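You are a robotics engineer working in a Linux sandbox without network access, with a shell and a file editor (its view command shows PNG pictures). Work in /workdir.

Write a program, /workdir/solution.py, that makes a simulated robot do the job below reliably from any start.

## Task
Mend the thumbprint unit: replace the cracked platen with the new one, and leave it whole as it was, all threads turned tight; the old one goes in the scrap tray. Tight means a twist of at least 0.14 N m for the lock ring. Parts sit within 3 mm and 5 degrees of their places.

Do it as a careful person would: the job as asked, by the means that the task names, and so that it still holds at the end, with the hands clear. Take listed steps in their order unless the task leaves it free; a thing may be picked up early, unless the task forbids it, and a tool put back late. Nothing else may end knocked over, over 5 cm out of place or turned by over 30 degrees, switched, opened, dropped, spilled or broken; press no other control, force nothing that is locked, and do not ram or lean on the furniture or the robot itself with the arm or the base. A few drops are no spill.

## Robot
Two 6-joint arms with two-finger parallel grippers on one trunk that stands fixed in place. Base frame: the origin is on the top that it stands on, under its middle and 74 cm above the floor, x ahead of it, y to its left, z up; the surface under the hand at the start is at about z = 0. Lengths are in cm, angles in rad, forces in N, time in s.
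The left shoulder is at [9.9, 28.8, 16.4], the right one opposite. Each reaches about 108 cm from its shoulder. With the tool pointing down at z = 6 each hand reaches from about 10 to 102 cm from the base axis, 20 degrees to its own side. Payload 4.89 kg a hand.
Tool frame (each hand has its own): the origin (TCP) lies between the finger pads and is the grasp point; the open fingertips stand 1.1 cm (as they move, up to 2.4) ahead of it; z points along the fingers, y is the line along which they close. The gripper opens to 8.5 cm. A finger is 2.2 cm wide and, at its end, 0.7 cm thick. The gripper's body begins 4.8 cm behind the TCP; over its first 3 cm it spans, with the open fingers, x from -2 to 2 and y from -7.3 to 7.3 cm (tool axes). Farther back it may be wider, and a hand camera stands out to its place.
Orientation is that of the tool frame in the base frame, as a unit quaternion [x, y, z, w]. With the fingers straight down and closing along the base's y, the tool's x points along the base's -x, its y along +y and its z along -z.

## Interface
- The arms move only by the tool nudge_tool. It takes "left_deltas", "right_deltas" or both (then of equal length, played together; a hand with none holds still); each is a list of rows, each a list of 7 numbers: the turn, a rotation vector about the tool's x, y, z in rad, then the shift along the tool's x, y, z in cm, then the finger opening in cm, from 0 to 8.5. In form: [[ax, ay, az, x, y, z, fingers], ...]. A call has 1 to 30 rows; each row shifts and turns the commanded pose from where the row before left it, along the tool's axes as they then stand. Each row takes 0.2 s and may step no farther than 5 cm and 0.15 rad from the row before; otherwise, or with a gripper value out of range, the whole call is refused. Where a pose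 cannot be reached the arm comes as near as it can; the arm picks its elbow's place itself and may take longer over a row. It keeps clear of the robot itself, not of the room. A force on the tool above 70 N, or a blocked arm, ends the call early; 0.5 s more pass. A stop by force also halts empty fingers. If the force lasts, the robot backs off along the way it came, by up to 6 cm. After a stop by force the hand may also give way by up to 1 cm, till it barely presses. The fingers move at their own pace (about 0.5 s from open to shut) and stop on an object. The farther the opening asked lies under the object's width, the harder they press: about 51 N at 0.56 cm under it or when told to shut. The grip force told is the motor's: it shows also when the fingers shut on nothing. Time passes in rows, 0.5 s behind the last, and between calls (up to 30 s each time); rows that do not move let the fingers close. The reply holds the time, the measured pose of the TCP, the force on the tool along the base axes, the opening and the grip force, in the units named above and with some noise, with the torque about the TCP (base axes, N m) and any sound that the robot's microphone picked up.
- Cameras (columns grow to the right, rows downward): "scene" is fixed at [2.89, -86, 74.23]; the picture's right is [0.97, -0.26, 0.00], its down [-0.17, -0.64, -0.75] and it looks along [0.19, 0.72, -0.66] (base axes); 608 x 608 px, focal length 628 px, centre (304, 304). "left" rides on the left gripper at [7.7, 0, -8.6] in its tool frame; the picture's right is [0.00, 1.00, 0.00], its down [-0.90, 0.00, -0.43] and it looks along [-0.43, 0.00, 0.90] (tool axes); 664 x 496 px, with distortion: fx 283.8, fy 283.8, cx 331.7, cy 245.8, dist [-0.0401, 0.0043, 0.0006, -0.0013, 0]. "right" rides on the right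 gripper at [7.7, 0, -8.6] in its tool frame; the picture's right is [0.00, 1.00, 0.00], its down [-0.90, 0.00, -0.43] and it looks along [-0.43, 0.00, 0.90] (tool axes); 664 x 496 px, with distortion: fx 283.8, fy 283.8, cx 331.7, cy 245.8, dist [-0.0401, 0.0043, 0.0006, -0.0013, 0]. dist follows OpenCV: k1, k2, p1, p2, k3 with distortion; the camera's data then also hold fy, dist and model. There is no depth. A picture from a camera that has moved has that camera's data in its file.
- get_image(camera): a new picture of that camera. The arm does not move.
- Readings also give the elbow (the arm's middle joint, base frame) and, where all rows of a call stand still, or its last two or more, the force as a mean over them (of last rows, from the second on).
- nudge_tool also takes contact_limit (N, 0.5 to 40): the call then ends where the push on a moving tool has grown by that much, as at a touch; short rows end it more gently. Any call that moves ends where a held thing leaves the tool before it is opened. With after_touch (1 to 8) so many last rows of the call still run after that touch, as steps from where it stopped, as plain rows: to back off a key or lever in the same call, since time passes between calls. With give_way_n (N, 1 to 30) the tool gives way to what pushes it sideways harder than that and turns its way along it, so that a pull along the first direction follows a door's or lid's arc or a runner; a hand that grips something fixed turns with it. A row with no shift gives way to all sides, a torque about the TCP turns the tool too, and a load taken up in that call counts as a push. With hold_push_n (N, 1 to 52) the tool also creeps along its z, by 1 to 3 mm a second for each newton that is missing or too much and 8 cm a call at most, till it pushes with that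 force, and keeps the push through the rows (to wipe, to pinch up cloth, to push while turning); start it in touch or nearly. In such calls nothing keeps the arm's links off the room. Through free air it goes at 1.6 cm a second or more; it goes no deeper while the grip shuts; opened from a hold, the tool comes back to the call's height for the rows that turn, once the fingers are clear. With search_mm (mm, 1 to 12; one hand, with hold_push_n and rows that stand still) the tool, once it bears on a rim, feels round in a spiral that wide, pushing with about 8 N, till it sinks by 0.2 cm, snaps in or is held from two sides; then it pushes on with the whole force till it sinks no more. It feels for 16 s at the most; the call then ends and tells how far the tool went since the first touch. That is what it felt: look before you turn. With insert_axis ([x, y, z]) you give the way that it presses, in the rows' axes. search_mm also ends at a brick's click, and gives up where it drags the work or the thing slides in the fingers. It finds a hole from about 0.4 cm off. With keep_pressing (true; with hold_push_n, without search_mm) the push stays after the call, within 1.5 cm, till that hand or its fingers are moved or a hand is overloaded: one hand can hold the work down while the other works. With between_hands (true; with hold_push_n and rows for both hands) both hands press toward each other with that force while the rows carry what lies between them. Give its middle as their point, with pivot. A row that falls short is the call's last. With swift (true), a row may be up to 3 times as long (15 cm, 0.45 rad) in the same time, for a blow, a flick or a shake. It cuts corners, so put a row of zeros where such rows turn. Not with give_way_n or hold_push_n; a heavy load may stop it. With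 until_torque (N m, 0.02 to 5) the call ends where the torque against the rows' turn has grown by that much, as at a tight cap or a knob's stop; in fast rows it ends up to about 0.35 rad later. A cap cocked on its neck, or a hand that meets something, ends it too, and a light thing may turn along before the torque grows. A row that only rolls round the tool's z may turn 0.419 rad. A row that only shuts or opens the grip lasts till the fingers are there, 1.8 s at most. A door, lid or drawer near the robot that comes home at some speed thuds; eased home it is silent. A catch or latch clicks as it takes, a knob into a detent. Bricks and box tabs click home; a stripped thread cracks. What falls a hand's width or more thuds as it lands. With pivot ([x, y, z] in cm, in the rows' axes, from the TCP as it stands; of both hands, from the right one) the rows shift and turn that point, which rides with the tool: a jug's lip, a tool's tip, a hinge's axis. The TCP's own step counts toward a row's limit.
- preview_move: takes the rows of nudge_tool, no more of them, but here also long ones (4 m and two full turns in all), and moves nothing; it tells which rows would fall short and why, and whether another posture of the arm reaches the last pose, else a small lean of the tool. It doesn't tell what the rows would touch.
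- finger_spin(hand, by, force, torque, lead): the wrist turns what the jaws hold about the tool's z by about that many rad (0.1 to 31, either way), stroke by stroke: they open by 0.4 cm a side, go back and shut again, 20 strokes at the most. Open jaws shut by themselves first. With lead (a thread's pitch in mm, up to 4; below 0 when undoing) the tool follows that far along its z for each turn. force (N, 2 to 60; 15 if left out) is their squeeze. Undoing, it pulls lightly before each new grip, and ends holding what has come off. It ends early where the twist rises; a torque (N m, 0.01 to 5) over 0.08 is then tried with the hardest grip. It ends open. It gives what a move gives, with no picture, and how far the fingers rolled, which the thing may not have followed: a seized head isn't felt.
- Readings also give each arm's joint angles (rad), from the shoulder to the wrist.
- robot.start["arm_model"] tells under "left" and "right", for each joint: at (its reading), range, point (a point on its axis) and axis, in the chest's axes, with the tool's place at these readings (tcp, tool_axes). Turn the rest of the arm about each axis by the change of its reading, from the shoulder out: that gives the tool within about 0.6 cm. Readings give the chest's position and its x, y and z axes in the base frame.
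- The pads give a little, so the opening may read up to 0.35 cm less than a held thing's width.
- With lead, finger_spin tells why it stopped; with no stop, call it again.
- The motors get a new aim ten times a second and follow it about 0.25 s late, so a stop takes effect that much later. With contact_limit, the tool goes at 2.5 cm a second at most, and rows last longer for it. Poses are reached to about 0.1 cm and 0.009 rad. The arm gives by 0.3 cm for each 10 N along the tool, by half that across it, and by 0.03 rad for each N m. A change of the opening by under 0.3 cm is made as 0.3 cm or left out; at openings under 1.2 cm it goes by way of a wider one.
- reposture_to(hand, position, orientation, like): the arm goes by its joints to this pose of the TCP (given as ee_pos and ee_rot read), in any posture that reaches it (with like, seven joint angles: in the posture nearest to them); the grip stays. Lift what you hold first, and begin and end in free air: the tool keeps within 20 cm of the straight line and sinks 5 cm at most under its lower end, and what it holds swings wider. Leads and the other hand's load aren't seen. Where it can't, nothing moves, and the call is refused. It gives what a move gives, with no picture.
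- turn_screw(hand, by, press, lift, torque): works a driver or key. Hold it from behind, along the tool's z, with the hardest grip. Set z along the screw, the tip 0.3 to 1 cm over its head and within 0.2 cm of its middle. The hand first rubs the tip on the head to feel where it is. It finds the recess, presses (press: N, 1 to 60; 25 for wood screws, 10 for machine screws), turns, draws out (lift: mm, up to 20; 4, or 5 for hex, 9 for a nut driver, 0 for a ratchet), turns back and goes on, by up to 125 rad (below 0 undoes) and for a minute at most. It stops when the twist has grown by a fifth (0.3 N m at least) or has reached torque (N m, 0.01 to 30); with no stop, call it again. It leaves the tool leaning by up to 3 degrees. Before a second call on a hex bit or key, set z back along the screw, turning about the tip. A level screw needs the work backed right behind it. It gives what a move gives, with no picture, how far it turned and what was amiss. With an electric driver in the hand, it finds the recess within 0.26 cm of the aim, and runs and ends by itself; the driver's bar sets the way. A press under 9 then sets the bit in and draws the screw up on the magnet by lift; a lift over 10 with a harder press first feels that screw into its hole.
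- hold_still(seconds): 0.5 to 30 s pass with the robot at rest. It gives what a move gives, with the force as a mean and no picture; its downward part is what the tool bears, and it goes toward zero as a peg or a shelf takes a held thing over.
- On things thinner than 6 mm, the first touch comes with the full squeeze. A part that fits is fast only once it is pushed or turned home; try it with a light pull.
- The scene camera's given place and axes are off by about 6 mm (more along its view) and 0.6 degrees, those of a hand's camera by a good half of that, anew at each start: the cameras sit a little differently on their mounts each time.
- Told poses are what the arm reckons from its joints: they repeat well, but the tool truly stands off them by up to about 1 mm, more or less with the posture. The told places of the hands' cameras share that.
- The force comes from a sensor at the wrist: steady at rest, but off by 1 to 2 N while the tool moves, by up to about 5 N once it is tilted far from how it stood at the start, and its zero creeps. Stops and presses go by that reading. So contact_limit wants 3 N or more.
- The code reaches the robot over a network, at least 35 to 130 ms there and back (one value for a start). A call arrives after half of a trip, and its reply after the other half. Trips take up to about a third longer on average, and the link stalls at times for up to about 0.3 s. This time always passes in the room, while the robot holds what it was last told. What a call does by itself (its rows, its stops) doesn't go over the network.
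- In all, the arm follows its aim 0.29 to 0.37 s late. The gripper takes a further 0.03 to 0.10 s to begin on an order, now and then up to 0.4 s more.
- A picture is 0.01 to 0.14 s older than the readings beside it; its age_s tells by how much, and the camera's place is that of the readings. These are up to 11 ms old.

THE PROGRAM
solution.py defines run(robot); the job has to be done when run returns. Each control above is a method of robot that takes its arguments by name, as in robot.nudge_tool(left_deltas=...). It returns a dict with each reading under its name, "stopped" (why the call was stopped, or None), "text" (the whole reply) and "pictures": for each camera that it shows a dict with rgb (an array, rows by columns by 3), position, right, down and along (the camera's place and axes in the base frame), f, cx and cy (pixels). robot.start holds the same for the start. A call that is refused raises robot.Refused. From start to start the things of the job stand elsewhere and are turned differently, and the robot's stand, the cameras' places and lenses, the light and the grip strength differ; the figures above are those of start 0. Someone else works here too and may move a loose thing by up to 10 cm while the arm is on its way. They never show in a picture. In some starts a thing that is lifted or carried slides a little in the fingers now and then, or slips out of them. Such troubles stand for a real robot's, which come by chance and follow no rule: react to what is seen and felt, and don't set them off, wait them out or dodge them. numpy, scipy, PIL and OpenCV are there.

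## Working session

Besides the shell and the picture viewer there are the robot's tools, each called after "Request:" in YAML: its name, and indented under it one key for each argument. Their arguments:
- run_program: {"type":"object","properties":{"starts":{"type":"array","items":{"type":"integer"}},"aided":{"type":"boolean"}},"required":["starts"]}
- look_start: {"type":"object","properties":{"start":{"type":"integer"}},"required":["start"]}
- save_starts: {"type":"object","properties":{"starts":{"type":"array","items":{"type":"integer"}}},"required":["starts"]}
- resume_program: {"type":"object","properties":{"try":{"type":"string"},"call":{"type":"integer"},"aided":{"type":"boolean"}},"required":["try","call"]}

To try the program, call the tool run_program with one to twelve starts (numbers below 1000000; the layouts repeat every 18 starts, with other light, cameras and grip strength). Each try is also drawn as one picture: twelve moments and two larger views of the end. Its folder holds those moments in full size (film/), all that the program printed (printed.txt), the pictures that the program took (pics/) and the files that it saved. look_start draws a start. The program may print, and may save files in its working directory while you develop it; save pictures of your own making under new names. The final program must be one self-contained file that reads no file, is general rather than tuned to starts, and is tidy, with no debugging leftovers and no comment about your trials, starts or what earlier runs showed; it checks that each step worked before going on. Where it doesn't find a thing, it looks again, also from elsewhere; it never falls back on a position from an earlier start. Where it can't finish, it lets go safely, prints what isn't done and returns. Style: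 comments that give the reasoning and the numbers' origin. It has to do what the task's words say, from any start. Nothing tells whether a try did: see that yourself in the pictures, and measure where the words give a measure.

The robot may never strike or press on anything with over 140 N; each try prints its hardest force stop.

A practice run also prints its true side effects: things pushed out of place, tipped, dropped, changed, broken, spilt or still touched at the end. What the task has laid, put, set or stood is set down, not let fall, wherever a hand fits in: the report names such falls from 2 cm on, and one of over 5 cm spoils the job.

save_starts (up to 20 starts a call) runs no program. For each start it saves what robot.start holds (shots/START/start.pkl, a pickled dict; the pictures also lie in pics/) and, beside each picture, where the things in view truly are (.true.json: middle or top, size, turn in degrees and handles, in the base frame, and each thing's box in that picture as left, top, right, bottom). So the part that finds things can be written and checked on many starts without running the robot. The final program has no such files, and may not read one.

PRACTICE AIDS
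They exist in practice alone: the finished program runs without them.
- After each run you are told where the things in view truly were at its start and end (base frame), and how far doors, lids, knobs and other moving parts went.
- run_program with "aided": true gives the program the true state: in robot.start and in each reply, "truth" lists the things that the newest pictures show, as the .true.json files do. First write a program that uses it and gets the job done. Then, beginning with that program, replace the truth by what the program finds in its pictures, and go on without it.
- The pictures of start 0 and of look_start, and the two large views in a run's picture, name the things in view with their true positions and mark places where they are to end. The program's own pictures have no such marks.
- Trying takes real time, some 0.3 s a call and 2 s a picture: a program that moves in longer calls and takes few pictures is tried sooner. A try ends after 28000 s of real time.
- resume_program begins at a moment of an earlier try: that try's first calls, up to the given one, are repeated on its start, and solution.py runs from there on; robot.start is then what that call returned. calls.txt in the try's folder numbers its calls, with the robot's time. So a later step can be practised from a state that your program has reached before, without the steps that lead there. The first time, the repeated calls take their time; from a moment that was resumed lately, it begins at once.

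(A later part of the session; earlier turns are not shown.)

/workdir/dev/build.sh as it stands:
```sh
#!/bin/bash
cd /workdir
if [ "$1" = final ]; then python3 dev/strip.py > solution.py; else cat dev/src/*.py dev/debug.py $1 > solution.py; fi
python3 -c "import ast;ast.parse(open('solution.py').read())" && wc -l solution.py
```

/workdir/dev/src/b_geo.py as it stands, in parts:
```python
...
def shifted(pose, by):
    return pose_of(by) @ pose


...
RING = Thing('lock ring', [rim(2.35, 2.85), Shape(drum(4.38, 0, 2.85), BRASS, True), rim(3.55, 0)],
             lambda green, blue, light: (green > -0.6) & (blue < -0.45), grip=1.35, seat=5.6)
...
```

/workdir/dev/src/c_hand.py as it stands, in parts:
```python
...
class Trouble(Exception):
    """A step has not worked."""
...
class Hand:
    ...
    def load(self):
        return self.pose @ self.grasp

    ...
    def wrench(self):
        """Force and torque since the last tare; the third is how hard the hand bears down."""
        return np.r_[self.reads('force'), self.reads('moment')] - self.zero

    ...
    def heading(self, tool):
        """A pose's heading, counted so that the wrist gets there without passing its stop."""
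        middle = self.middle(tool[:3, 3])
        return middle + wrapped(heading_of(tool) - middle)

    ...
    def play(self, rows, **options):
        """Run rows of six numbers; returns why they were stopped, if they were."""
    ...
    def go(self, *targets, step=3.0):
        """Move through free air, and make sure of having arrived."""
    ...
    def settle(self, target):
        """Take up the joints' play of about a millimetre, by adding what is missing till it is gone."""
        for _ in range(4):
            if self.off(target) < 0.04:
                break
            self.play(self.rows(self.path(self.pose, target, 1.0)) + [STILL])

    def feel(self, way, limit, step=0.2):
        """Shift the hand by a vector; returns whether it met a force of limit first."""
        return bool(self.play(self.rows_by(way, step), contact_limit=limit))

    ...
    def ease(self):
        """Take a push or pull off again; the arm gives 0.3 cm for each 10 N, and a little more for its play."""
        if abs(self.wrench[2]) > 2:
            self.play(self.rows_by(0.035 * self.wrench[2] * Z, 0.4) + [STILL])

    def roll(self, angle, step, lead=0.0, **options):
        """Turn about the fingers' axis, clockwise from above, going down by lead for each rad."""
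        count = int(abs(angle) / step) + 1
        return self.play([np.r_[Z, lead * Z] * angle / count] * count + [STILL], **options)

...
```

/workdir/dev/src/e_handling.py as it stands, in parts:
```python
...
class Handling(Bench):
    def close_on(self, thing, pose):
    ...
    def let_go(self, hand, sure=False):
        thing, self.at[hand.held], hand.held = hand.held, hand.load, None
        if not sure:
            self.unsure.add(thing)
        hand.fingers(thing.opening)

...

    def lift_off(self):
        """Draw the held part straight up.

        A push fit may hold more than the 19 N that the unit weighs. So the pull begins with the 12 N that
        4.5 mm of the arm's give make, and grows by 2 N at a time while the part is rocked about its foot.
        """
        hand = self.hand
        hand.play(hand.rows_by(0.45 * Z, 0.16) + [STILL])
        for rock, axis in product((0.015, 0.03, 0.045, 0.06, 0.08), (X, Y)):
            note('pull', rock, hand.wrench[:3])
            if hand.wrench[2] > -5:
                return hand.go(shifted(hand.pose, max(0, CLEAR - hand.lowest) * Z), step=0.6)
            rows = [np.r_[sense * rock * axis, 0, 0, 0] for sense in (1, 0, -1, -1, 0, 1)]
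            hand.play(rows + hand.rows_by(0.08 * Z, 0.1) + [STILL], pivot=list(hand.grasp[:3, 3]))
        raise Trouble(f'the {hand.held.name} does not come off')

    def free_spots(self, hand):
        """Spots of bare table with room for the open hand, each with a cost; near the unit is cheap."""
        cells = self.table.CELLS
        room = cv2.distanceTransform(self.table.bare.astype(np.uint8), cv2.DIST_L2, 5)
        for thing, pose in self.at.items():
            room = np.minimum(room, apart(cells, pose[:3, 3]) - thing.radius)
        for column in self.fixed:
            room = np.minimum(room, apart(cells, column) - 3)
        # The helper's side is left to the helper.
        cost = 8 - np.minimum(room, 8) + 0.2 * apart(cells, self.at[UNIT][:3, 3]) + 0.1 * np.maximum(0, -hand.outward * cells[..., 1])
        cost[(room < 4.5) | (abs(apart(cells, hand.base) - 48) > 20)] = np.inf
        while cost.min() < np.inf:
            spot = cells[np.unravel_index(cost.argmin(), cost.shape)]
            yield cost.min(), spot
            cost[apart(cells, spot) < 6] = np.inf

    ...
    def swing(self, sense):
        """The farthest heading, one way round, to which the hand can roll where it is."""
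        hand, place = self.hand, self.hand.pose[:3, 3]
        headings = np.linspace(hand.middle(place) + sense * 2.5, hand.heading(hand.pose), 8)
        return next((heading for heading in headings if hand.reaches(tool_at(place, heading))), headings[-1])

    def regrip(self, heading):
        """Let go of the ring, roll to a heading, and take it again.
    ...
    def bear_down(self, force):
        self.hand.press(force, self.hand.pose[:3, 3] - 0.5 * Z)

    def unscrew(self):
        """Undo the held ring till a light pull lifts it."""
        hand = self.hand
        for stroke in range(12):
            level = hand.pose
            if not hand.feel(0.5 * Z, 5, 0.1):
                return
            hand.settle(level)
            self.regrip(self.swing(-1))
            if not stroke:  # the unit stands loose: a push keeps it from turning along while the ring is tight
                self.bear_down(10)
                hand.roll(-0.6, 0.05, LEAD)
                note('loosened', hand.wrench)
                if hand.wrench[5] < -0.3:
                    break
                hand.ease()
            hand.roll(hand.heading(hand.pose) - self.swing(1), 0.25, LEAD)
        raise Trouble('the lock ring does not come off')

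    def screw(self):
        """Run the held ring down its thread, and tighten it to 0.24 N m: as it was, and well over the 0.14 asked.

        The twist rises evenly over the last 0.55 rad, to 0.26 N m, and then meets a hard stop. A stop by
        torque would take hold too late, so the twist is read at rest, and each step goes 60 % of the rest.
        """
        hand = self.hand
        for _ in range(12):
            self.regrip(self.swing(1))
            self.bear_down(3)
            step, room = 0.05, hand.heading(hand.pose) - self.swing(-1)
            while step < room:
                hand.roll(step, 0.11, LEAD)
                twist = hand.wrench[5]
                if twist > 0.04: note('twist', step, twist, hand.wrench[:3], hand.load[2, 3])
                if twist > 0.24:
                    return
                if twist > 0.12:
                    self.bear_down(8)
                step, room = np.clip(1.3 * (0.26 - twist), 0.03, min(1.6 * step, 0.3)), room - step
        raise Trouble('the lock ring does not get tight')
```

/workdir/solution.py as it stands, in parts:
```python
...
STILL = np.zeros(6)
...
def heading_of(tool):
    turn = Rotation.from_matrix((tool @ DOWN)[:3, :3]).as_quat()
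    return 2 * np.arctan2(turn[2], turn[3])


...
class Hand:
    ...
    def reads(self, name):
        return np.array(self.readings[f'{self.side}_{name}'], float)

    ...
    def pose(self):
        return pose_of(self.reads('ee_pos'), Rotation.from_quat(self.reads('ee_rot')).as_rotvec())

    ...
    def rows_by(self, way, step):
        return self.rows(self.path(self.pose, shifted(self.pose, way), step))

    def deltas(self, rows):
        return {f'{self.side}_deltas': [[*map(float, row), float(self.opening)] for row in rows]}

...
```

```bash
cd /workdir && cat > dev/x4.py <<'EOF'
def note(*a): pass
def run(robot):
    np.set_printoptions(precision=2, suppress=True, linewidth=250)
    s = robot.start
    hand = Hand(robot, 'left', dict(s)); hand.opening = 0
    def do(tag, rows, **o):
        r = robot.nudge_tool(**hand.deltas(rows), **o); hand.readings.update(r)
        print(tag, r['time'], hand.pose[:3, 3], hand.reads('force'), hand.reads('moment'), r.get('heard'), r['stopped'])
        return r.get('heard')
    def show():
        got = robot.get_image(camera='left')
        print([(t['name'][-4:], t['centre'], t['foot_top_z'], t['tilt'], t['yaw']) for t in got['truth'] if 'centre' in t and t['name'][-4:] in ('uide', 'unit')])
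    do('ease', hand.rows_by(-0.42 * Z, 0.2) + [STILL] * 2)
    hand.opening = 7.2; do('open', [STILL])
    hand.opening = 0; do('shut', [STILL])
    for k in range(9):
        if do('up', hand.rows_by(0.1 * Z, 0.2) + [STILL] * 2): break
    show()
EOF
cat dev/src/[abc]_*.py dev/x4.py > solution.py
```

```text
(no output)
```

Request:
resume_program:
  try: "027_start10"
  call: 69
  aided: true

```text
start 10: the program ran to its end; ended at 79 s after 7 calls; force stops 0; side effects: tr guide is still touched; picture: runs/029_start10/film.png
truly, at the start (base frame, cm): thumbprint unit middle [15.3, 15.0, 3.2], turned 110.0 degrees; platen middle [4.5, 8.9, 1.6], turned -3.0 degrees; finger guide middle [15.3, 15.0, 6.9], turned 110.0 degrees; cracked platen middle [15.3, 15.0, 7.1], turned 110.0 degrees; scrap tray top [22.6, -11.3, 0.4], turned 135.0 degrees; scrap tray middle [22.6, -11.3, 1.4], turned 135.0 degrees
truly, at the end (base frame, cm): thumbprint unit middle [15.2, 15.1, 3.2], turned 110.0 degrees; platen middle [4.5, 8.9, 1.6], turned -3.0 degrees; lock ring middle [15.2, 15.1, 7.0], turned 110.0 degrees; finger guide middle [15.3, 15.1, 7.3], turned 110.0 degrees; cracked platen middle [15.2, 15.1, 7.1], turned 110.0 degrees; scrap tray top [22.6, -11.3, 0.4], turned 135.0 degrees; scrap tray middle [22.6, -11.3, 1.4], turned 135.0 degrees
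ease 71.5 [15.25 15.12  8.45] [-5.   5.2  1.6] [ 0.05 -0.02 -0.02] None None
open 73.0 [15.25 15.11  8.45] [0.1 0.2 0.2] [-0.05  0.03 -0.03] None None
shut 74.6 [15.24 15.13  8.46] [-0.2 -0.1  0.7] [ 0.01 -0.03 -0.03] None None
up 75.9 [15.24 15.13  8.47] [-2.6  2.8  0.5] [-0.09 -0.07 -0.02] None None
up 77.2 [15.24 15.13  8.47] [-3.2  2.8 -1.3] [-0.08 -0.16 -0.02] None None
up 78.4 [15.3  15.06  8.78] [-1.5  2.3  0.3] [0.09 0.1  0.  ] pop None
[('unit', [15.2, 15.1, 3.2], [0.0, 6.3], 0, 110.0), ('uide', [15.3, 15.1, 7.3], [5.3, 9.2], 0, 110.0)]
```

```bash
cd /workdir && python3 - <<'EOF'
import glob,re,collections
res=collections.defaultdict(list)
for f in sorted(glob.glob('runs/0*_start*/log.txt')):
    L=[l for l in open(f) if ' v0' not in l and 'chose' not in l and 'SHORT' not in l]
    try: k=next(i for i,l in enumerate(L) if 'STEP take off the finger' in l)
    except StopIteration: continue
    seq=[]
    for l in L[k+1:]:
        if 'STEP' in l or 'TROUBLE' in l: break
        if 'SOUND' in l: seq.append('pop' if 'pop' in l else 'snap' if 'snap' in l else 'snd')
        if ' pull ' in l: seq.append(re.findall(r'-?[\d.]+',l.split('[')[1])[2])
        if 'closed' in l: seq.append('C')
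    res[int(f.split('start')[1].split('/')[0])].append(f[5:8]+':'+','.join(seq[:7]))
for s in sorted(res): print(s, ' | '.join(res[s]))
EOF
grep -v 'SHORT\|chose' runs/027_start11/log.txt | awk '{c=substr($2,2)+0} c>=150 && c<=260' | cut -c1-230
```

```text
0 017:C,-10.9,pop,0.1 | 022:C,-11.7,pop,-0.6
1 022:C,-11.5,pop,-0.7
2 022:C,-11.3,pop,-0.6 | 027:C,-11.6,pop,-0.3
3 022:C,-11.,pop,-2.2
4 017:C,-10.9,pop,0.1
5 022:C,-10.6,pop,-0.9 | 027:C,-10.4,pop,-1.2
6 022:C,-12.4,pop,-1.7
7 022:C,-11.2,pop,-0.4 | 027:pop,C,-0.3
8 022:pop,C,-2.1 | 027:pop,C,-0.3
9 017:pop,C,snap,-9.5,-13.2,-11.2,-12.7 | 022:C,-11.4,pop,-0.6
10 022:C,pop,1.4 | 027:pop,C,snap,-12.2,-16.7,-18.,-19.1
11 022:C,-12.3,pop,-0.9 | 027:C,-11.,pop,-0.4
12 022:C,-12.4,pop,-0.1,snd | 027:C,-11.1,pop,-0.8
13 027:C,-10.8,pop,-0.1
14 027:C,pop,-0.6
15 027:C,-11.2,pop,-0.7
16 027:C,-11.4,pop,-0.9
17 027:C,-10.3,pop,-0.1
 194.5 c154   v026 r [ 31.57 -13.35  22.05] 0.49 unit31.5,-13.3,0.0/y-69 plat23.5,-36.3,0.0 seal31.5,-13.3,7.3 ring31.5,-13.3,6.0 guid15.0,-14.9,0.0/y-69 old31.5,-13.3,5.5 tray27.0,19.0,0.0
 194.5 c154 find unit [ 31.6  -13.39] 110.84 0.92
 200.8 c159   v027 r [ 31.57 -13.38  20.04] -1.81 unit31.5,-13.3,0.0/y-69 plat23.5,-36.3,0.0 seal31.5,-13.3,7.3 ring31.5,-13.3,6.0 guid15.0,-14.9,0.0/y-69 old31.5,-13.3,5.5 tray27.0,19.0,0.0
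 205.3 c164   v028 r [ 31.55 -13.37  20.01] -0.31 unit31.5,-13.3,0.0/y-69 plat23.5,-36.3,0.0 seal31.5,-13.3,7.3 ring31.5,-13.3,6.0 guid15.0,-14.9,0.0/y-69 old31.5,-13.3,5.5 tray27.0,19.0,0.0
 210.1 c169   v029 r [ 31.55 -13.37  19.99] 1.29 unit31.5,-13.3,0.0/y-69 plat23.5,-36.3,0.0 seal31.5,-13.3,7.3 ring31.5,-13.3,6.0 guid15.0,-14.9,0.0/y-69 old31.5,-13.3,5.5 tray27.0,19.0,0.0
 214.6 c174   v030 r [ 31.57 -13.36  19.97] 2.79 unit31.5,-13.3,0.0/y-69 plat23.5,-36.3,0.0 seal31.5,-13.3,7.3 ring31.5,-13.3,6.0 guid15.0,-14.9,0.0/y-69 old31.5,-13.3,5.5 tray27.0,19.0,0.0
 224.3 c180   v031 r [32.54 -9.47 17.36] -1.81 unit31.5,-13.3,0.0/y-69 plat23.5,-36.3,0.0 seal31.5,-13.3,7.3 ring31.5,-13.3,6.0 guid15.0,-14.9,0.0/y-69 old31.5,-13.3,5.5 tray27.0,19.0,0.0
 228.8 c185   v032 r [ 27.77 -12.18  17.38] -0.32 unit31.5,-13.3,0.0/y-69 plat23.5,-36.3,0.0 seal31.5,-13.3,7.3 ring31.5,-13.3,6.0 guid15.0,-14.9,0.0/y-69 old31.5,-13.3,5.5 tray27.0,19.0,0.0
 233.4 c190   v033 r [ 30.54 -17.21  17.37] 1.29 unit31.5,-13.3,0.0/y-69 plat23.5,-36.3,0.0 seal31.5,-13.3,7.3 ring31.5,-13.3,6.0 guid15.0,-14.9,0.0/y-69 old31.5,-13.3,5.5 tray27.0,19.0,0.0
 237.9 c195   v034 r [ 35.34 -14.78  17.32] 2.79 unit31.5,-13.3,0.0/y-69 plat23.5,-36.3,0.0 seal31.5,-13.3,7.3 ring31.5,-13.3,6.0 guid15.0,-14.9,0.0/y-69 old31.5,-13.3,5.5 tray27.0,19.0,0.0
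 237.9 c195 measured lock ring [ 31.54 -13.32   7.91] [ 31.59 -13.39   6.08] 0.7 1.38
 242.9 c199   v035 r [ 31.58 -13.37  12.99] 2.76 unit31.5,-13.3,0.0/y-69 plat23.5,-36.3,0.0 seal31.5,-13.3,7.3 ring31.5,-13.3,6.0 guid15.0,-14.9,0.0/y-69 old31.5,-13.3,5.5 tray27.0,19.0,0.0
 242.9 c199 see lock ring [ 31.59 -13.38] 38.29 1.37 [0.72, 0.72]
 248.4 c202 closed lock ring 4.28 [ 0.  -0.3  0.2]
 248.4 c203   v036 r [ 31.56 -13.42   9.23] 2.78 unit31.5,-13.3,0.0/y-69 plat23.5,-36.3,0.0 seal31.5,-13.3,7.3 ring31.5,-13.3,6.0 guid15.0,-14.9,0.0/y-69 old31.5,-13.3,5.5 tray27.0,19.0,0.0
 248.4 c203 held lock ring [-0.01 -0.02  0.  ] -0.46
 254.5 c208   v037 r [ 31.55 -13.41   9.2 ] -2.01 unit31.5,-13.3,0.0/y-69 plat23.5,-36.3,0.0 seal31.5,-13.3,7.3 ring31.5,-13.3,6.0 guid15.0,-14.9,0.0/y-69 old31.5,-13.3,5.5 tray27.0,19.0,0.0
 254.5 c208 see unit [ 31.54 -13.4 ] 110.74 1.89 [0.99]
 256.4 c209 closed lock ring 4.35 [-0.2  0.1  0.1]
 256.4 c210   v038 r [ 31.53 -13.39   9.2 ] -2.01 unit31.5,-13.3,0.0/y-69 plat23.5,-36.3,0.0 seal31.5,-13.3,7.3 ring31.5,-13.3,6.0 guid15.0,-14.9,0.0/y-69 old31.5,-13.3,5.5 tray27.0,19.0,0.0
 256.4 c210 held lock ring [ 0.   -0.01 -0.  ] 0.57
 259.9 c213 pressed [0.  0.  0.5] [-4.   -2.3  14.2  -0.01  0.04  0.02]
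 263.2 c214 loosened [-1.5   0.1   5.9  -0.05 -0.02 -0.09]
 272.4 c219 pull 0.01 [-0.3  0.1 -1.9]
 279.4 c225   v039 r [46.01 -5.    7.65] 2.99 unit31.5,-13.4,0.0/y-10 plat23.5,-36.3,0.0 seal31.5,-13.4,7.3 ring46.0,-5.0,4.8/t1 guid15.0,-14.9,0.0/y-69 old31.5,-13.4,5.5 tray27.0,19.0,0.0
 279.4 c225 held lock ring [ 0.13  0.02 -0.38] 0.57
 285.8 c226 set lock ring [46.17 -5.02  0.09] 0.05
 288.8 c228 STEP take the cracked platen out
 292.6 c233   v040 r [ 31.58 -13.4   12.68] 3.11 unit31.5,-13.4,0.0/y-10 plat23.5,-36.3,0.0 seal31.5,-13.4,7.3 ring46.1,-4.9,0.0 guid15.0,-14.9,0.0/y-69 old31.5,-13.4,5.5 tray27.0,19.0,0.0
 292.6 c233 see unit [ 31.53 -13.9 ] 92.43 0.98 [0.15, 0.23]
 292.6 c233 TROUBLE the unit is not where it was
 301.2 c239   v041 r [ 31.61 -13.41  21.93] 0.49 unit31.5,-13.4,0.0/y-10 plat23.5,-36.3,0.0 seal31.5,-13.4,7.3 ring46.1,-4.9,0.0 guid15.0,-14.9,0.0/y-69 old31.5,-13.4,5.5 tray27.0,19.0,0.0
 301.2 c239 find unit [ 31.57 -13.44] 170.05 0.94
 303.7 c242   v042 r [ 31.61 -13.38  12.65] 0.61 unit31.5,-13.4,0.0/y-10 plat23.5,-36.3,0.0 seal31.5,-13.4,7.3 ring46.1,-4.9,0.0 guid15.0,-14.9,0.0/y-69 old31.5,-13.4,5.5 tray27.0,19.0,0.0
 303.7 c242 see unit [ 31.51 -13.46] 169.87 1.76 [0.89]
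 313.4 c249 closed seal with the cracked platen 3.28 [0.3 0.3 0.5]
 313.4 c250   v043 r [ 31.5  -13.5    9.63] 0.61 unit31.5,-13.4,0.0/y-10 plat23.5,-36.3,0.0 seal31.5,-13.4,7.3 ring46.1,-4.9,0.0 guid15.0,-14.9,0.0/y-69 old31.5,-13.4,5.5 tray27.0,19.0,0.0
 313.4 c250 held seal with the cracked platen [-0.06 -0.    0.  ] -0.04
 315.1 c251 pull 0.01 [ 0.1  0.9 -0.5]
 321.4 c256   v044 r [27.94  2.98 17.02] 1.57 unit31.5,-13.4,0.0/y-10 plat23.5,-36.3,0.0 seal27.9,4.5,13.7/t45 ring46.1,-4.9,0.0 guid15.0,-14.9,0.0/y-69 old27.9,4.9,12.7/t45 tray27.0,19.0,0.0
 321.4 c256 held seal with the cracked platen [-0.02  0.02  0.  ] -0.04
```

```bash
cd /workdir && grep -v 'SHORT\|chose\| v[0-9]' runs/027_start11/log.txt | awk '{c=substr($2,2)+0} c>=75 && c<=156' | cut -c1-200; cat > dev/x4.py <<'EOF'
def note(*a): pass
def run(robot):
    np.set_printoptions(precision=2, suppress=True, linewidth=250)
    s = robot.start
    hand = Hand(robot, 'right', dict(s)); hand.opening = 0
    def do(tag, rows, **o):
        r = robot.nudge_tool(**hand.deltas(rows), **o); hand.readings.update(r)
        print(tag, r['time'], hand.pose[:3, 3], round(heading_of(hand.pose), 2), hand.reads('force'), hand.reads('moment'), r.get('heard'), r['stopped'])
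        return r.get('heard')
    def show():
        got = robot.get_image(camera='right')
        print([(t['name'][-4:], t['foot_top_z'], t['tilt'], t['yaw']) for t in got['truth'] if 'centre' in t and t['name'][-4:] in ('ring', 'unit')])
    show()
    do('still', [STILL])
    LEAD = 0.15 / 2 / np.pi
    for k in range(8):
        do('roll', [np.r_[Z, LEAD * Z] * -0.25] * 2 + [STILL])
        show()
EOF
cat dev/src/[abc]_*.py dev/x4.py > solution.py; sed -n 210,222p runs/027_start11/calls.txt
```

```text
  81.5 c75 held finger guide [-0.  0.  0.] 0.25
  87.7 c76 set finger guide [ 15.05 -14.97  -0.  ] -0.01
  90.7 c78 STEP undo the lock ring
  95.7 c84 see unit [ 31.64 -13.37] 110.9 1.93 [1.0]
 106.0 c91 closed lock ring 4.4 [-5. -2.  1.]
 106.0 c92 held lock ring [ 0.03 -0.02  0.  ] 0.03
 111.5 c98 see unit [ 31.59 -13.33] 110.84 1.91 [1.0]
 114.4 c100 closed lock ring 4.28 [ 0.1 -0.3  0.4]
 114.4 c101 held lock ring [-0.05 -0.02 -0.  ] -0.07
 117.9 c104 pressed [0.  0.  0.5] [-3.6  -2.3  14.4  -0.02  0.08 -0.01]
 121.2 c105 loosened [-3.6  -2.1  14.2  -0.08  0.1  -0.05]
 133.2 c113 see unit [ 31.58 -13.35] 110.73 1.89 [0.99]
 135.3 c114 closed lock ring 4.4 [0.3 0.1 0. ]
 135.3 c115 held lock ring [-0.02 -0.01 -0.  ] 0.25
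 148.3 c122 see unit [ 31.55 -13.4 ] 110.78 1.9 [0.99]
 154.6 c127 closed lock ring 4.33 [-0.1 -0.3 -0.4]
 154.6 c128 held lock ring [ 0.03 -0.01  0.  ] 0.16
 166.1 c135 see unit [ 31.56 -13.39] 110.73 1.91 [1.0]
 172.4 c140 closed lock ring 4.4 [-0.1  0.1 -0.2]
 172.4 c141 held lock ring [ 0.03 -0.01  0.  ] -0.47
 181.1 c145 pull 0.01 [-0.1 -0.5 -1.7]
 181.1 c146    STOP stopped in row 7 (right hand): the held thing left the tool; the commanded pose is now the measured one
 182.9 c146 TROUBLE the lock ring slipped out of the fingers
 194.5 c154 find unit [ 31.6  -13.39] 110.84 0.92
210 256.5 s get_image
211 257.7 s nudge_tool
212 258.8 s nudge_tool
213 259.9 s nudge_tool
214 263.2 s nudge_tool
215 264.3 s nudge_tool
216 264.4 s preview_move
217 269.0 s nudge_tool
218 270.9 s nudge_tool
219 272.4 s nudge_tool
220 274.5 s nudge_tool
221 275.0 s preview_move
222 275.2 s preview_move
```

Request:
resume_program:
  try: "027_start11"
  call: 215
  aided: true

```text
start 11: the program ran to its end; ended at 277 s after 18 calls; force stops 0; side effects: tr ring is still touched; picture: runs/030_start11/film.png
truly, at the start (base frame, cm): thumbprint unit middle [31.6, -13.3, 3.2], turned -69.0 degrees; platen middle [23.5, -36.3, 1.6], turned 110.0 degrees; lock ring middle [31.6, -13.3, 7.0], turned -69.0 degrees; finger guide middle [31.6, -13.3, 6.9], turned -69.0 degrees; cracked platen middle [31.6, -13.3, 7.1], turned -69.0 degrees; scrap tray top [27.0, 19.0, 0.4], turned -90.0 degrees; leaflet middle [53.7, -41.5, 13.3], turned -90.0 degrees
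truly, at the end (base frame, cm): thumbprint unit middle [31.5, -13.4, 3.2], turned -51.0 degrees; platen middle [23.5, -36.3, 1.6], turned 110.0 degrees; platen seal middle [31.5, -13.3, 7.7], turned -51.0 degrees; lock ring middle [31.5, -13.3, 7.7], turned -144.0 degrees; finger guide middle [15.0, -14.9, 1.9], turned -69.0 degrees; cracked platen middle [31.5, -13.3, 7.1], turned -51.0 degrees; scrap tray top [27.0, 19.0, 0.4], turned -90.0 degrees; scrap tray middle [27.0, 19.0, 1.4], turned -90.0 degrees; leaflet middle [53.7, -41.5, 13.3], turned -90.0 degrees
[('unit', [0.0, 6.3], 0, -69.0), ('ring', [6.0, 8.9], 0, -3.0)]
still 265.4 [ 31.53 -13.4    8.86] -1.42 [ 0.1  0.2 -0.1] [ 0.    0.03 -0.09] None None
roll 266.7 [ 31.49 -13.42   8.81] -0.93 [ 0.3 -2.2 -1.9] [ 0.04  0.06 -0.42] None None
[('unit', [0.0, 6.3], 0, -51.0), ('ring', [6.0, 8.9], 0, 15.0)]
roll 268.2 [ 31.51 -13.41   8.93] -0.41 [-0.3 -1.3 -0.6] [ 0.15 -0.01  0.  ] None None
[('unit', [0.0, 6.3], 0, -51.0), ('ring', [6.2, 9.1], 1, 44.0)]
roll 269.6 [ 31.5  -13.4    8.92] 0.08 [-0.5 -0.3 -0.5] [ 0.04 -0.07  0.01] None None
[('unit', [0.0, 6.3], 0, -51.0), ('ring', [6.1, 9.0], 1, 73.0)]
roll 271.0 [ 31.51 -13.4    8.96] 0.59 [-0.3 -0.6 -0.8] [ 0.09 -0.03  0.  ] None None
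[('unit', [0.0, 6.3], 0, -51.0), ('ring', [6.1, 9.1], 1, 102.0)]
roll 272.5 [ 31.5 -13.4   9. ] 1.09 [ 0.5 -0.6 -0.5] [0.08 0.07 0.  ] None None
[('unit', [0.0, 6.3], 0, -51.0), ('ring', [6.2, 9.1], 1, 130.0)]
roll 274.1 [ 31.51 -13.39   9.04] 1.58 [ 0.  -0.7 -1.1] [0.09 0.01 0.01] None None
[('unit', [0.0, 6.3], 0, -51.0), ('ring', [6.2, 9.2], 1, 159.0)]
roll 275.5 [ 31.49 -13.39   9.01] 2.08 [ 0.2 -0.4 -0.8] [0.06 0.04 0.03] None None
[('unit', [0.0, 6.3], 0, -51.0), ('ring', [6.2, 9.1], 1, -172.0)]
roll 276.9 [ 31.5  -13.38   9.02] 2.58 [ 0.2 -0.6 -0.2] [0.07 0.03 0.01] None None
[('unit', [0.0, 6.3], 0, -51.0), ('ring', [6.2, 9.1], 1, -144.0)]
```

```bash
cd /workdir && python3 - <<'EOF'
p='dev/src/e_handling.py'
s=open(p).read()
a=s.index('    def lift_off(self):'); b=s.index('    def free_spots')
s=s[:a]+'''    def lift_off(self):
        """Draw the held part straight up.

        A push fit may hold more than the 19 N that the unit weighs. So the pull is kept to the 12 N that
        4.5 mm of the arm's give make, and the part is rocked about its foot: harder with each fresh grip.
        """
        hand, thing, level = self.hand, self.hand.held, self.hand.pose
        for rock in (0.015, 0.025, 0.04, 0.06):
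            if not hand.held:
                self.close_on(thing, self.at[thing])
            hand.play(hand.rows_by(0.45 * Z, 0.16) + [STILL])
            for axis in (X, Y):
                note('pull', rock, hand.wrench[:3])
                if hand.wrench[2] < -5:
                    rows = [np.r_[sense * rock * axis, 0, 0, 0] for sense in (1, 0, -1, -1, 0, 1)]
                    hand.play(rows + hand.rows_by(0.08 * Z, 0.1) + [STILL], pivot=list(hand.grasp[:3, 3]))
            if hand.wrench[2] >= -5:
                return hand.go(shifted(hand.pose, max(0, CLEAR - hand.lowest) * Z), step=0.6)
            hand.go(level)
            self.let_go(hand)
        raise Trouble(f'the {thing.name} does not come off')

'''+s[b:]
a=s.index('    def unscrew(self):'); b=s.index('    def screw(self):')
s=s[:a]+'''    def unscrew(self):
        """Undo the held ring till a light pull lifts it.

        The unit stands loose, and turns along at 0.4 N m. So the hand bears down while the ring may be
        tight, and after that draws it up with some 4 N, lest it catch on the end of the thread.
        """
        hand = self.hand
        tight = hand.load[2, 3] < RING.seat + 0.2
        for _ in range(12):
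            level = hand.pose
            if not hand.feel(0.5 * Z, 5, 0.1):
                return
            hand.settle(level)
            self.regrip(self.swing(-1))
            if tight:
                self.bear_down(10)
                hand.roll(-0.6, 0.05, LEAD)
                note('loosened', hand.wrench)
                if hand.wrench[5] < -0.3:
                    break
                hand.ease()
            hand.play(hand.rows_by(0.2 * Z, 0.2) + [STILL])
            note('drawn', hand.wrench)
            tight = False
            hand.roll(hand.heading(hand.pose) - self.swing(1), 0.2, LEAD, until_torque=0.2)
            note('rolled', hand.wrench, hand.load[2, 3])
            hand.ease()
        raise Trouble('the lock ring does not come off')

'''+s[b:]
open(p,'w').write(s)
EOF
dev/build.sh
```

```text
1493 solution.py
```

Request:
run_program:
  starts: [10,11,4,0,1,3,6,9]
  aided: true

```text
start 10: the program ran to its end; ended at 819 s after 679 calls; force stops 0; side effects: none; picture: runs/031_start10/film.png
truly, at the start (base frame, cm): thumbprint unit middle [15.3, 15.0, 3.2], turned 110.0 degrees; platen middle [4.5, 8.9, 1.6], turned -3.0 degrees; finger guide middle [15.3, 15.0, 6.9], turned 110.0 degrees; cracked platen middle [15.3, 15.0, 7.1], turned 110.0 degrees; scrap tray top [22.6, -11.3, 0.4], turned 135.0 degrees; scrap tray middle [22.6, -11.3, 1.4], turned 135.0 degrees
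truly, at the end (base frame, cm): thumbprint unit middle [15.1, 15.2, 3.2], turned 110.0 degrees; platen middle [15.1, 15.1, 7.1], turned -10.0 degrees; lock ring middle [15.1, 15.2, 7.0], turned 171.0 degrees; finger guide middle [15.1, 15.2, 6.9], turned 110.0 degrees; cracked platen middle [23.5, -11.5, 1.8], turned -52.0 degrees; scrap tray top [22.6, -11.3, 0.4], turned 135.0 degrees
The unit is mended.
time 818.7 calls 679 pics 61

start 11: the program ran to its end; ended at 963 s after 778 calls; force stops 0; side effects: none; picture: runs/031_start11/film.png
truly, at the start (base frame, cm): thumbprint unit middle [31.6, -13.3, 3.2], turned -69.0 degrees; platen middle [23.5, -36.3, 1.6], turned 110.0 degrees; lock ring middle [31.6, -13.3, 7.0], turned -69.0 degrees; finger guide middle [31.6, -13.3, 6.9], turned -69.0 degrees; cracked platen middle [31.6, -13.3, 7.1], turned -69.0 degrees; scrap tray top [27.0, 19.0, 0.4], turned -90.0 degrees; leaflet middle [53.7, -41.5, 13.3], turned -90.0 degrees
truly, at the end (base frame, cm): thumbprint unit middle [31.5, -13.3, 3.2], turned -69.0 degrees; platen middle [31.5, -13.4, 7.1], turned 109.0 degrees; platen seal middle [31.5, -13.3, 7.7], turned -165.0 degrees; lock ring middle [31.5, -13.3, 7.0], turned -39.0 degrees; finger guide middle [31.5, -13.3, 6.9], turned -70.0 degrees; cracked platen middle [26.9, 18.5, 1.8], turned -113.0 degrees; scrap tray top [27.0, 19.0, 0.4], turned -90.0 degrees; leaflet middle [53.7, -41.5, 13.3], turned -90.0 degrees; scrap tray middle [27.0, 19.0, 1.4], turned -90.0 degrees
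Trouble: the lock ring slipped out of the fingers
The unit is mended.
time 963.2 calls 778 pics 76

start 4: the program ran to its end; ended at 1087 s after 900 calls; force stops 0; side effects: none; picture: runs/031_start4/film.png
truly, at the start (base frame, cm): thumbprint unit middle [24.0, 1.8, 3.2], turned -72.0 degrees; platen middle [11.7, -16.5, 1.6], turned -145.0 degrees; lock ring middle [24.0, 1.8, 7.0], turned -72.0 degrees; finger guide middle [24.0, 1.8, 6.9], turned -72.0 degrees; cracked platen middle [24.0, 1.8, 7.1], turned -72.0 degrees; scrap tray top [27.0, 24.0, 0.4], turned -90.0 degrees; leaflet middle [53.1, -32.1, 13.3], turned -94.0 degrees; scrap tray middle [27.0, 24.0, 1.4], turned -90.0 degrees
truly, at the end (base frame, cm): thumbprint unit middle [24.0, 1.7, 3.2], turned -73.0 degrees; platen middle [24.0, 1.6, 7.1], turned -149.0 degrees; platen seal middle [24.0, 1.7, 7.7], turned -73.0 degrees; lock ring middle [24.0, 1.7, 7.0], turned -39.0 degrees; finger guide middle [24.0, 1.7, 6.9], turned -72.0 degrees; cracked platen middle [27.0, 24.5, 1.8], turned 101.0 degrees; scrap tray top [27.0, 24.0, 0.4], turned -90.0 degrees; leaflet middle [53.1, -32.1, 13.3], turned -94.0 degrees; scrap tray middle [27.0, 24.0, 1.4], turned -90.0 degrees
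Trouble: the lock ring slipped out of the fingers
Trouble: the new platen is not where it was
The unit is mended.
time 1087.1 calls 900 pics 98

start 0: the program ran to its end; ended at 1015 s after 833 calls; force stops 0; side effects: none; picture: runs/031_start0/film.png
truly, at the start (base frame, cm): thumbprint unit middle [15.6, 0.4, 3.2], turned -126.0 degrees; platen middle [24.9, -15.1, 1.6], turned -26.0 degrees; finger guide middle [15.6, 0.4, 6.9], turned -126.0 degrees; cracked platen middle [15.6, 0.4, 7.1], turned -126.0 degrees; scrap tray top [22.0, 29.0, 0.4], turned -90.0 degrees; leaflet middle [50.8, -33.1, 13.3], turned -89.0 degrees
truly, at the end (base frame, cm): thumbprint unit middle [15.6, 0.4, 3.2], turned -126.0 degrees; platen seal middle [15.5, 0.4, 7.7], turned 121.0 degrees; finger guide middle [15.6, 0.4, 6.9], turned -126.0 degrees; cracked platen middle [21.4, 29.2, 1.8], turned 46.0 degrees; scrap tray top [22.0, 29.0, 0.4], turned -90.0 degrees; leaflet middle [50.8, -33.1, 13.3], turned -89.0 degrees; scrap tray middle [22.0, 29.0, 1.4], turned -90.0 degrees
Trouble: the new platen is not where it was
Trouble: the seal slipped out of the fingers
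The unit is mended.
time 1014.8 calls 833 pics 82

start 1: the program ran to its end; ended at 850 s after 689 calls; force stops 0; side effects: none; picture: runs/031_start1/film.png
truly, at the start (base frame, cm): thumbprint unit middle [24.0, -4.5, 3.2], turned -31.0 degrees; platen middle [35.2, -17.4, 1.6], turned -25.0 degrees; finger guide middle [24.0, -4.5, 6.9], turned -31.0 degrees; cracked platen middle [24.0, -4.5, 7.1], turned -31.0 degrees; scrap tray top [27.0, 19.0, 0.4], turned -90.0 degrees; leaflet middle [49.1, -36.3, 13.3], turned -89.0 degrees; scrap tray middle [27.0, 19.0, 1.4], turned -90.0 degrees
truly, at the end (base frame, cm): thumbprint unit middle [23.9, -4.6, 3.2], turned -31.0 degrees; platen middle [23.8, -4.6, 7.1], turned -28.0 degrees; platen seal middle [23.9, -4.6, 7.7], turned -144.0 degrees; lock ring middle [23.9, -4.6, 7.0], turned 63.0 degrees; finger guide middle [23.9, -4.6, 6.9], turned -31.0 degrees; cracked platen middle [26.7, 19.1, 1.8], turned -112.0 degrees; scrap tray top [27.0, 19.0, 0.4], turned -90.0 degrees; leaflet middle [49.1, -36.3, 13.3], turned -89.0 degrees; scrap tray middle [27.0, 19.0, 1.4], turned -90.0 degrees
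The unit is mended.
time 849.5 calls 689 pics 62

start 3: the program ran to its end; ended at 576 s after 445 calls; force stops 0; side effects: tr ring is still touched; picture: runs/031_start3/film.png
truly, at the start (base frame, cm): thumbprint unit middle [25.0, -8.9, 3.2], turned -135.0 degrees; platen middle [26.5, -26.2, 1.6], turned -70.0 degrees; finger guide middle [25.0, -8.9, 6.9], turned -135.0 degrees; cracked platen middle [25.0, -8.9, 7.1], turned -135.0 degrees; scrap tray top [27.0, 19.0, 0.4], turned -90.0 degrees; leaflet middle [50.3, -31.5, 13.3], turned -78.0 degrees
truly, at the end (base frame, cm): thumbprint unit middle [25.0, -8.9, 3.2], turned -135.0 degrees; platen middle [24.9, -8.9, 7.1], turned -51.0 degrees; platen seal middle [25.0, -8.9, 7.7], turned 137.0 degrees; lock ring middle [24.9, -8.8, 7.7], turned -62.0 degrees; finger guide middle [9.1, -13.9, 1.9], turned -135.0 degrees; cracked platen middle [27.3, 18.9, 1.8], turned -113.0 degrees; scrap tray top [27.0, 19.0, 0.4], turned -90.0 degrees; scrap tray middle [27.0, 19.0, 1.4], turned -90.0 degrees; leaflet middle [50.3, -31.5, 13.3], turned -78.0 degrees
CRASH TypeError("can't multiply sequence by non-int of type 'numpy.bool'")
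time 575.6 calls 445 pics 48

start 6: the program ran to its end; ended at 845 s after 670 calls; force stops 0; side effects: none; picture: runs/031_start6/film.png
truly, at the start (base frame, cm): thumbprint unit middle [28.9, -5.0, 3.2], turned -95.0 degrees; platen middle [13.8, -11.8, 1.6], turned 175.0 degrees; finger guide middle [28.9, -5.0, 6.9], turned -95.0 degrees; cracked platen middle [28.9, -5.0, 7.1], turned -95.0 degrees; scrap tray top [22.0, 14.0, 0.4], turned -90.0 degrees; leaflet middle [44.9, -45.7, 13.3], turned -101.0 degrees
truly, at the end (base frame, cm): thumbprint unit middle [28.7, -5.1, 3.2], turned -95.0 degrees; platen middle [28.8, -5.1, 7.1], turned -174.0 degrees; lock ring middle [28.7, -5.1, 7.0], turned 1.0 degrees; finger guide middle [28.7, -5.1, 6.9], turned -96.0 degrees; cracked platen middle [21.8, 13.9, 1.8], turned -126.0 degrees; scrap tray top [22.0, 14.0, 0.4], turned -90.0 degrees; leaflet middle [44.9, -45.7, 13.3], turned -101.0 degrees
The unit is mended.
time 845.1 calls 670 pics 61

start 9: the program ran to its end; ended at 894 s after 722 calls; force stops 0; side effects: none; picture: runs/031_start9/film.png
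truly, at the start (base frame, cm): thumbprint unit middle [20.0, 2.5, 3.2], turned -152.0 degrees; platen middle [20.4, -27.5, 1.6], turned 141.0 degrees; finger guide middle [20.0, 2.5, 6.9], turned -152.0 degrees; cracked platen middle [20.0, 2.5, 7.1], turned -152.0 degrees; scrap tray top [22.0, 24.0, 0.4], turned -90.0 degrees; leaflet middle [50.2, -36.8, 13.3], turned -92.0 degrees; scrap tray middle [22.0, 24.0, 1.4], turned -90.0 degrees
truly, at the end (base frame, cm): thumbprint unit middle [20.0, 2.4, 3.2], turned -152.0 degrees; platen middle [19.9, 2.4, 7.1], turned 151.0 degrees; platen seal middle [20.0, 2.4, 7.7], turned 100.0 degrees; lock ring middle [20.0, 2.4, 7.0], turned -97.0 degrees; finger guide middle [20.0, 2.4, 6.9], turned -152.0 degrees; cracked platen middle [21.2, 21.9, 1.8], turned -174.0 degrees; scrap tray top [22.0, 24.0, 0.4], turned -90.0 degrees; leaflet middle [50.2, -36.8, 13.3], turned -92.0 degrees; scrap tray middle [22.0, 24.0, 1.4], turned -90.0 degrees
The unit is mended.
time 894.3 calls 722 pics 66
```

```bash
cd /workdir && grep -v 'SHORT\|chose' runs/031_start3/log.txt | tail -28 | cut -c1-230; for s in 10 11 4 0; do echo "== $s"; grep 'drawn\|rolled\|loosened\|STOP' runs/031_start$s/log.txt | cut -c1-170; done
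```

```text
 507.8 c387 see unit [24.95 -8.87] 44.51 1.96 [1.0]
 507.8 c387 line [0.02 0.03 0.  ]
 530.2 c406 pressed [ 0.02 -0.03  2.55] [-0.6  -0.5   5.3  -0.16 -0.12 -0.01]
 530.2 c406 lowered lock ring [0. 0. 0.] [24.99 -8.88  8.  ]
 538.3 c413 pressed [ 0.01 -0.03  2.54] [-2.1   0.1   4.5  -0.06  0.06 -0.03]
 538.3 c413 lowered lock ring [0.07 0.   0.  ] [25.03 -8.87  7.99]
 546.5 c420 pressed [ 0.05 -0.02  2.57] [-0.1  -1.2   6.4  -0.13 -0.02 -0.01]
 546.5 c420 lowered lock ring [0.04 0.06 0.  ] [25.06 -8.81  8.02]
 575.6 c445 pressed [-0.02 -0.    0.87] [-1.   -0.4   4.5  -0.05 -0.12 -0.01]
 575.6 c445 lowered lock ring [-0.04  0.06  0.  ] [24.92 -8.78  6.32]
 575.6 c445 CRASH Traceback (most recent call last):
  File "solution.py", line 1490, in run
    try: _run(_Spy(robot))
         ~~~~^^^^^^^^^^^^^
  File "solution.py", line 1444, in run
    if job.attempt(step):
       ~~~~~~~~~~~^^^^^^
  File "solution.py", line 1412, in attempt
    step()
    ~~~~^^
  File "solution.py", line 1301, in put_in
    self.lower()
    ~~~~~~~~~~^^
  File "solution.py", line 1345, in lower
    shifts, level = [0 * Z] * (level < np.inf) + [*drum(0.14, 0)[::12], *drum(0.28, 0)[4::8]], hand.load[2, 3]
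                    ~~~~~~~~^~~~~~~~~~~~~~~~~~
TypeError: can't multiply sequence by non-int of type 'numpy.bool'

== 10
 116.4 c105 loosened [-0.9   6.9  15.    0.05  0.03 -0.03]
 118.7 c107 drawn [ 3.3   1.5  -6.1  -0.02 -0.12 -0.03]
 124.2 c109 rolled [ 2.3  -3.1  -4.7   0.03 -0.02 -0.04] 5.68
 138.6 c122 drawn [ 1.4  -1.4  -6.7   0.12  0.05 -0.05]
 144.8 c124 rolled [-0.2   0.5  -0.3  -0.04 -0.02 -0.01] 5.79
 158.0 c136 drawn [-2.   -4.3  -3.3   0.05 -0.02  0.  ]
 163.9 c138 rolled [-3.4  -2.4   0.6  -0.03 -0.05 -0.05] 5.9
 172.7 c146 drawn [-2.1  -4.5  -5.9  -0.03 -0.09  0.03]
 178.7 c148 rolled [-0.5  -0.1  -1.4   0.01 -0.01  0.  ] 6.09
 805.0 c674    STOP stopped in row 5 (left hand): the held thing left the tool; the commanded pose is now the measured one
== 11
 122.6 c105 loosened [-3.3  -2.7  15.1   0.05  0.13 -0.04]
 125.0 c107 drawn [ 1.1  -0.1  -5.3   0.09  0.02 -0.03]
 130.4 c109 rolled [ 0.3   0.   -2.7  -0.04  0.05  0.01] 5.74
 145.2 c122 drawn [ 0.9   0.8  -6.4  -0.04  0.02 -0.01]
 151.3 c124 rolled [ 0.5  -0.9  -2.8   0.24 -0.02  0.01] 5.86
 166.1 c137 drawn [-3.    2.8  -2.5  -0.07 -0.08  0.  ]
 172.3 c139 rolled [-1.1  -2.    1.    0.48 -0.05 -0.03] 5.99
 186.1 c151 drawn [ 0.9   0.9  -6.4  -0.03 -0.01  0.01]
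 192.3 c153 rolled [ 0.2   0.6  -1.6  -0.08  0.   -0.01] 6.09
 517.4 c405    STOP stopped in row 6 (right hand): the held thing left the tool; the commanded pose is now the measured one
== 4
 114.9 c102 loosened [-1.    1.2  12.9  -0.12  0.06 -0.06]
 117.3 c104 drawn [ 2.1   5.7  -5.1   0.01 -0.06 -0.05]
 122.8 c106 rolled [ 3.2   3.1  -4.2  -0.28  0.04 -0.06] 5.63
 137.2 c119 drawn [-0.2   0.6  -3.1  -0.06 -0.03  0.  ]
 143.3 c121 rolled [ 2.4  -1.2  -1.5  -0.11  0.06 -0.05] 5.75
 156.5 c133 drawn [ 0.4   0.7  -5.8   0.03  0.   -0.01]
 162.7 c135 rolled [ 0.1  -0.1  -3.5   0.02 -0.03  0.  ] 5.89
 172.9 c144 drawn [ 0.9   0.6  -6.1   0.01  0.06  0.  ]
 178.9 c146 rolled [ 0.1   0.2  -1.   -0.05  0.02  0.01] 6.04
 184.3 c152    STOP stopped in row 6 (right hand): the held thing left the tool; the commanded pose is now the measured one
== 0
 125.5 c109 loosened [-2.1  -5.   13.3   0.06  0.04 -0.05]
 128.0 c111 drawn [ 0.2  -0.6  -3.6   0.14  0.   -0.02]
 133.5 c113 rolled [ 0.2  -1.1  -1.    0.3  -0.07 -0.03] 5.67
 147.3 c125 drawn [ 1.2   4.6  -2.8  -0.02 -0.05 -0.01]
 153.3 c127 rolled [ 0.4   3.3  -0.2   0.25 -0.24 -0.05] 5.8
 166.8 c139 drawn [ 4.5  -0.4  -3.3   0.08  0.14  0.01]
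 172.8 c141 rolled [ 3.8  -0.6   0.   -0.1   0.13 -0.04] 5.92
 186.4 c153 drawn [ 0.5   1.8  -6.4  -0.11  0.    0.  ]
 192.6 c155 rolled [-0.1  -0.5  -2.7   0.06 -0.01  0.  ] 6.07
 461.4 c365    STOP stopped in row 17 (right hand): the held thing left the tool; the commanded pose is now the measured one
```

```bash
cd /workdir && for r in runs/031_start* runs/027_start*; do echo "$r: $(grep 'lowered' $r/log.txt | awk '{printf "%s ", $4=="new"?"P":$4=="seal"?"S":$4=="lock"?"R":"G"}') | $(grep 'felt' $r/log.txt | awk '{printf "%s ", $NF}') | $(grep twist $r/log.txt | tail -1 | awk '{print $5}')"; done
```

```text
runs/031_start0: P P S R R R R R G  | 0.07 0.01 -0.03 0.12  | 0.25
runs/031_start1: P S R G  | 0.07 0.02 -0.02 0.15  | 0.25
runs/031_start10: P S R G  | 0.04 -0.0 -0.05 0.11  | 0.26
runs/031_start11: P S R R G  | 0.03 0.01 -0.04 0.11  | 0.25
runs/031_start3: P S R R R R  | 0.01 -0.03  | 
runs/031_start4: P S R G  | 0.04 -0.0 -0.07 0.11  | 0.24
runs/031_start6: P S R R G  | 0.02 -0.03 -0.06 0.08  | 0.24
runs/031_start9: P S R G  | 0.03 -0.02 -0.07 0.1  | 0.25
runs/027_start10:  |  | 
runs/027_start11: P S R G  | 0.03 0.01 -0.06 0.11  | 0.25
runs/027_start12: P S R G  | 0.0 -0.01 -0.07 0.08  | 0.25
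runs/027_start13: P S R R R R R R R G  | 0.0 -0.03 -0.09 0.08  | 0.25
runs/027_start14: P S R G  | 0.05 0.01 -0.05 0.14  | 0.25
runs/027_start15: P S R G  | 0.02 -0.03 -0.06 0.09  | 0.25
runs/027_start16: P P P P P P P P S R R R R R R R R G  | 0.05 0.01 -0.04 0.1  | 0.24
runs/027_start17: P S R G  | 0.01 -0.06 -0.05 0.1  | 0.26
runs/027_start2: P S R G  | 0.03 -0.02 -0.04 0.1  | 0.26
runs/027_start5: P S R R R R R R G  | 0.06 -0.0 -0.02 0.14  | 0.24
runs/027_start7: P S R R R R G  | 0.04 -0.01 -0.04 0.09  | 0.28
runs/027_start8: P S R R G  | 0.02 -0.04 -0.06 0.09  | 0.26
```

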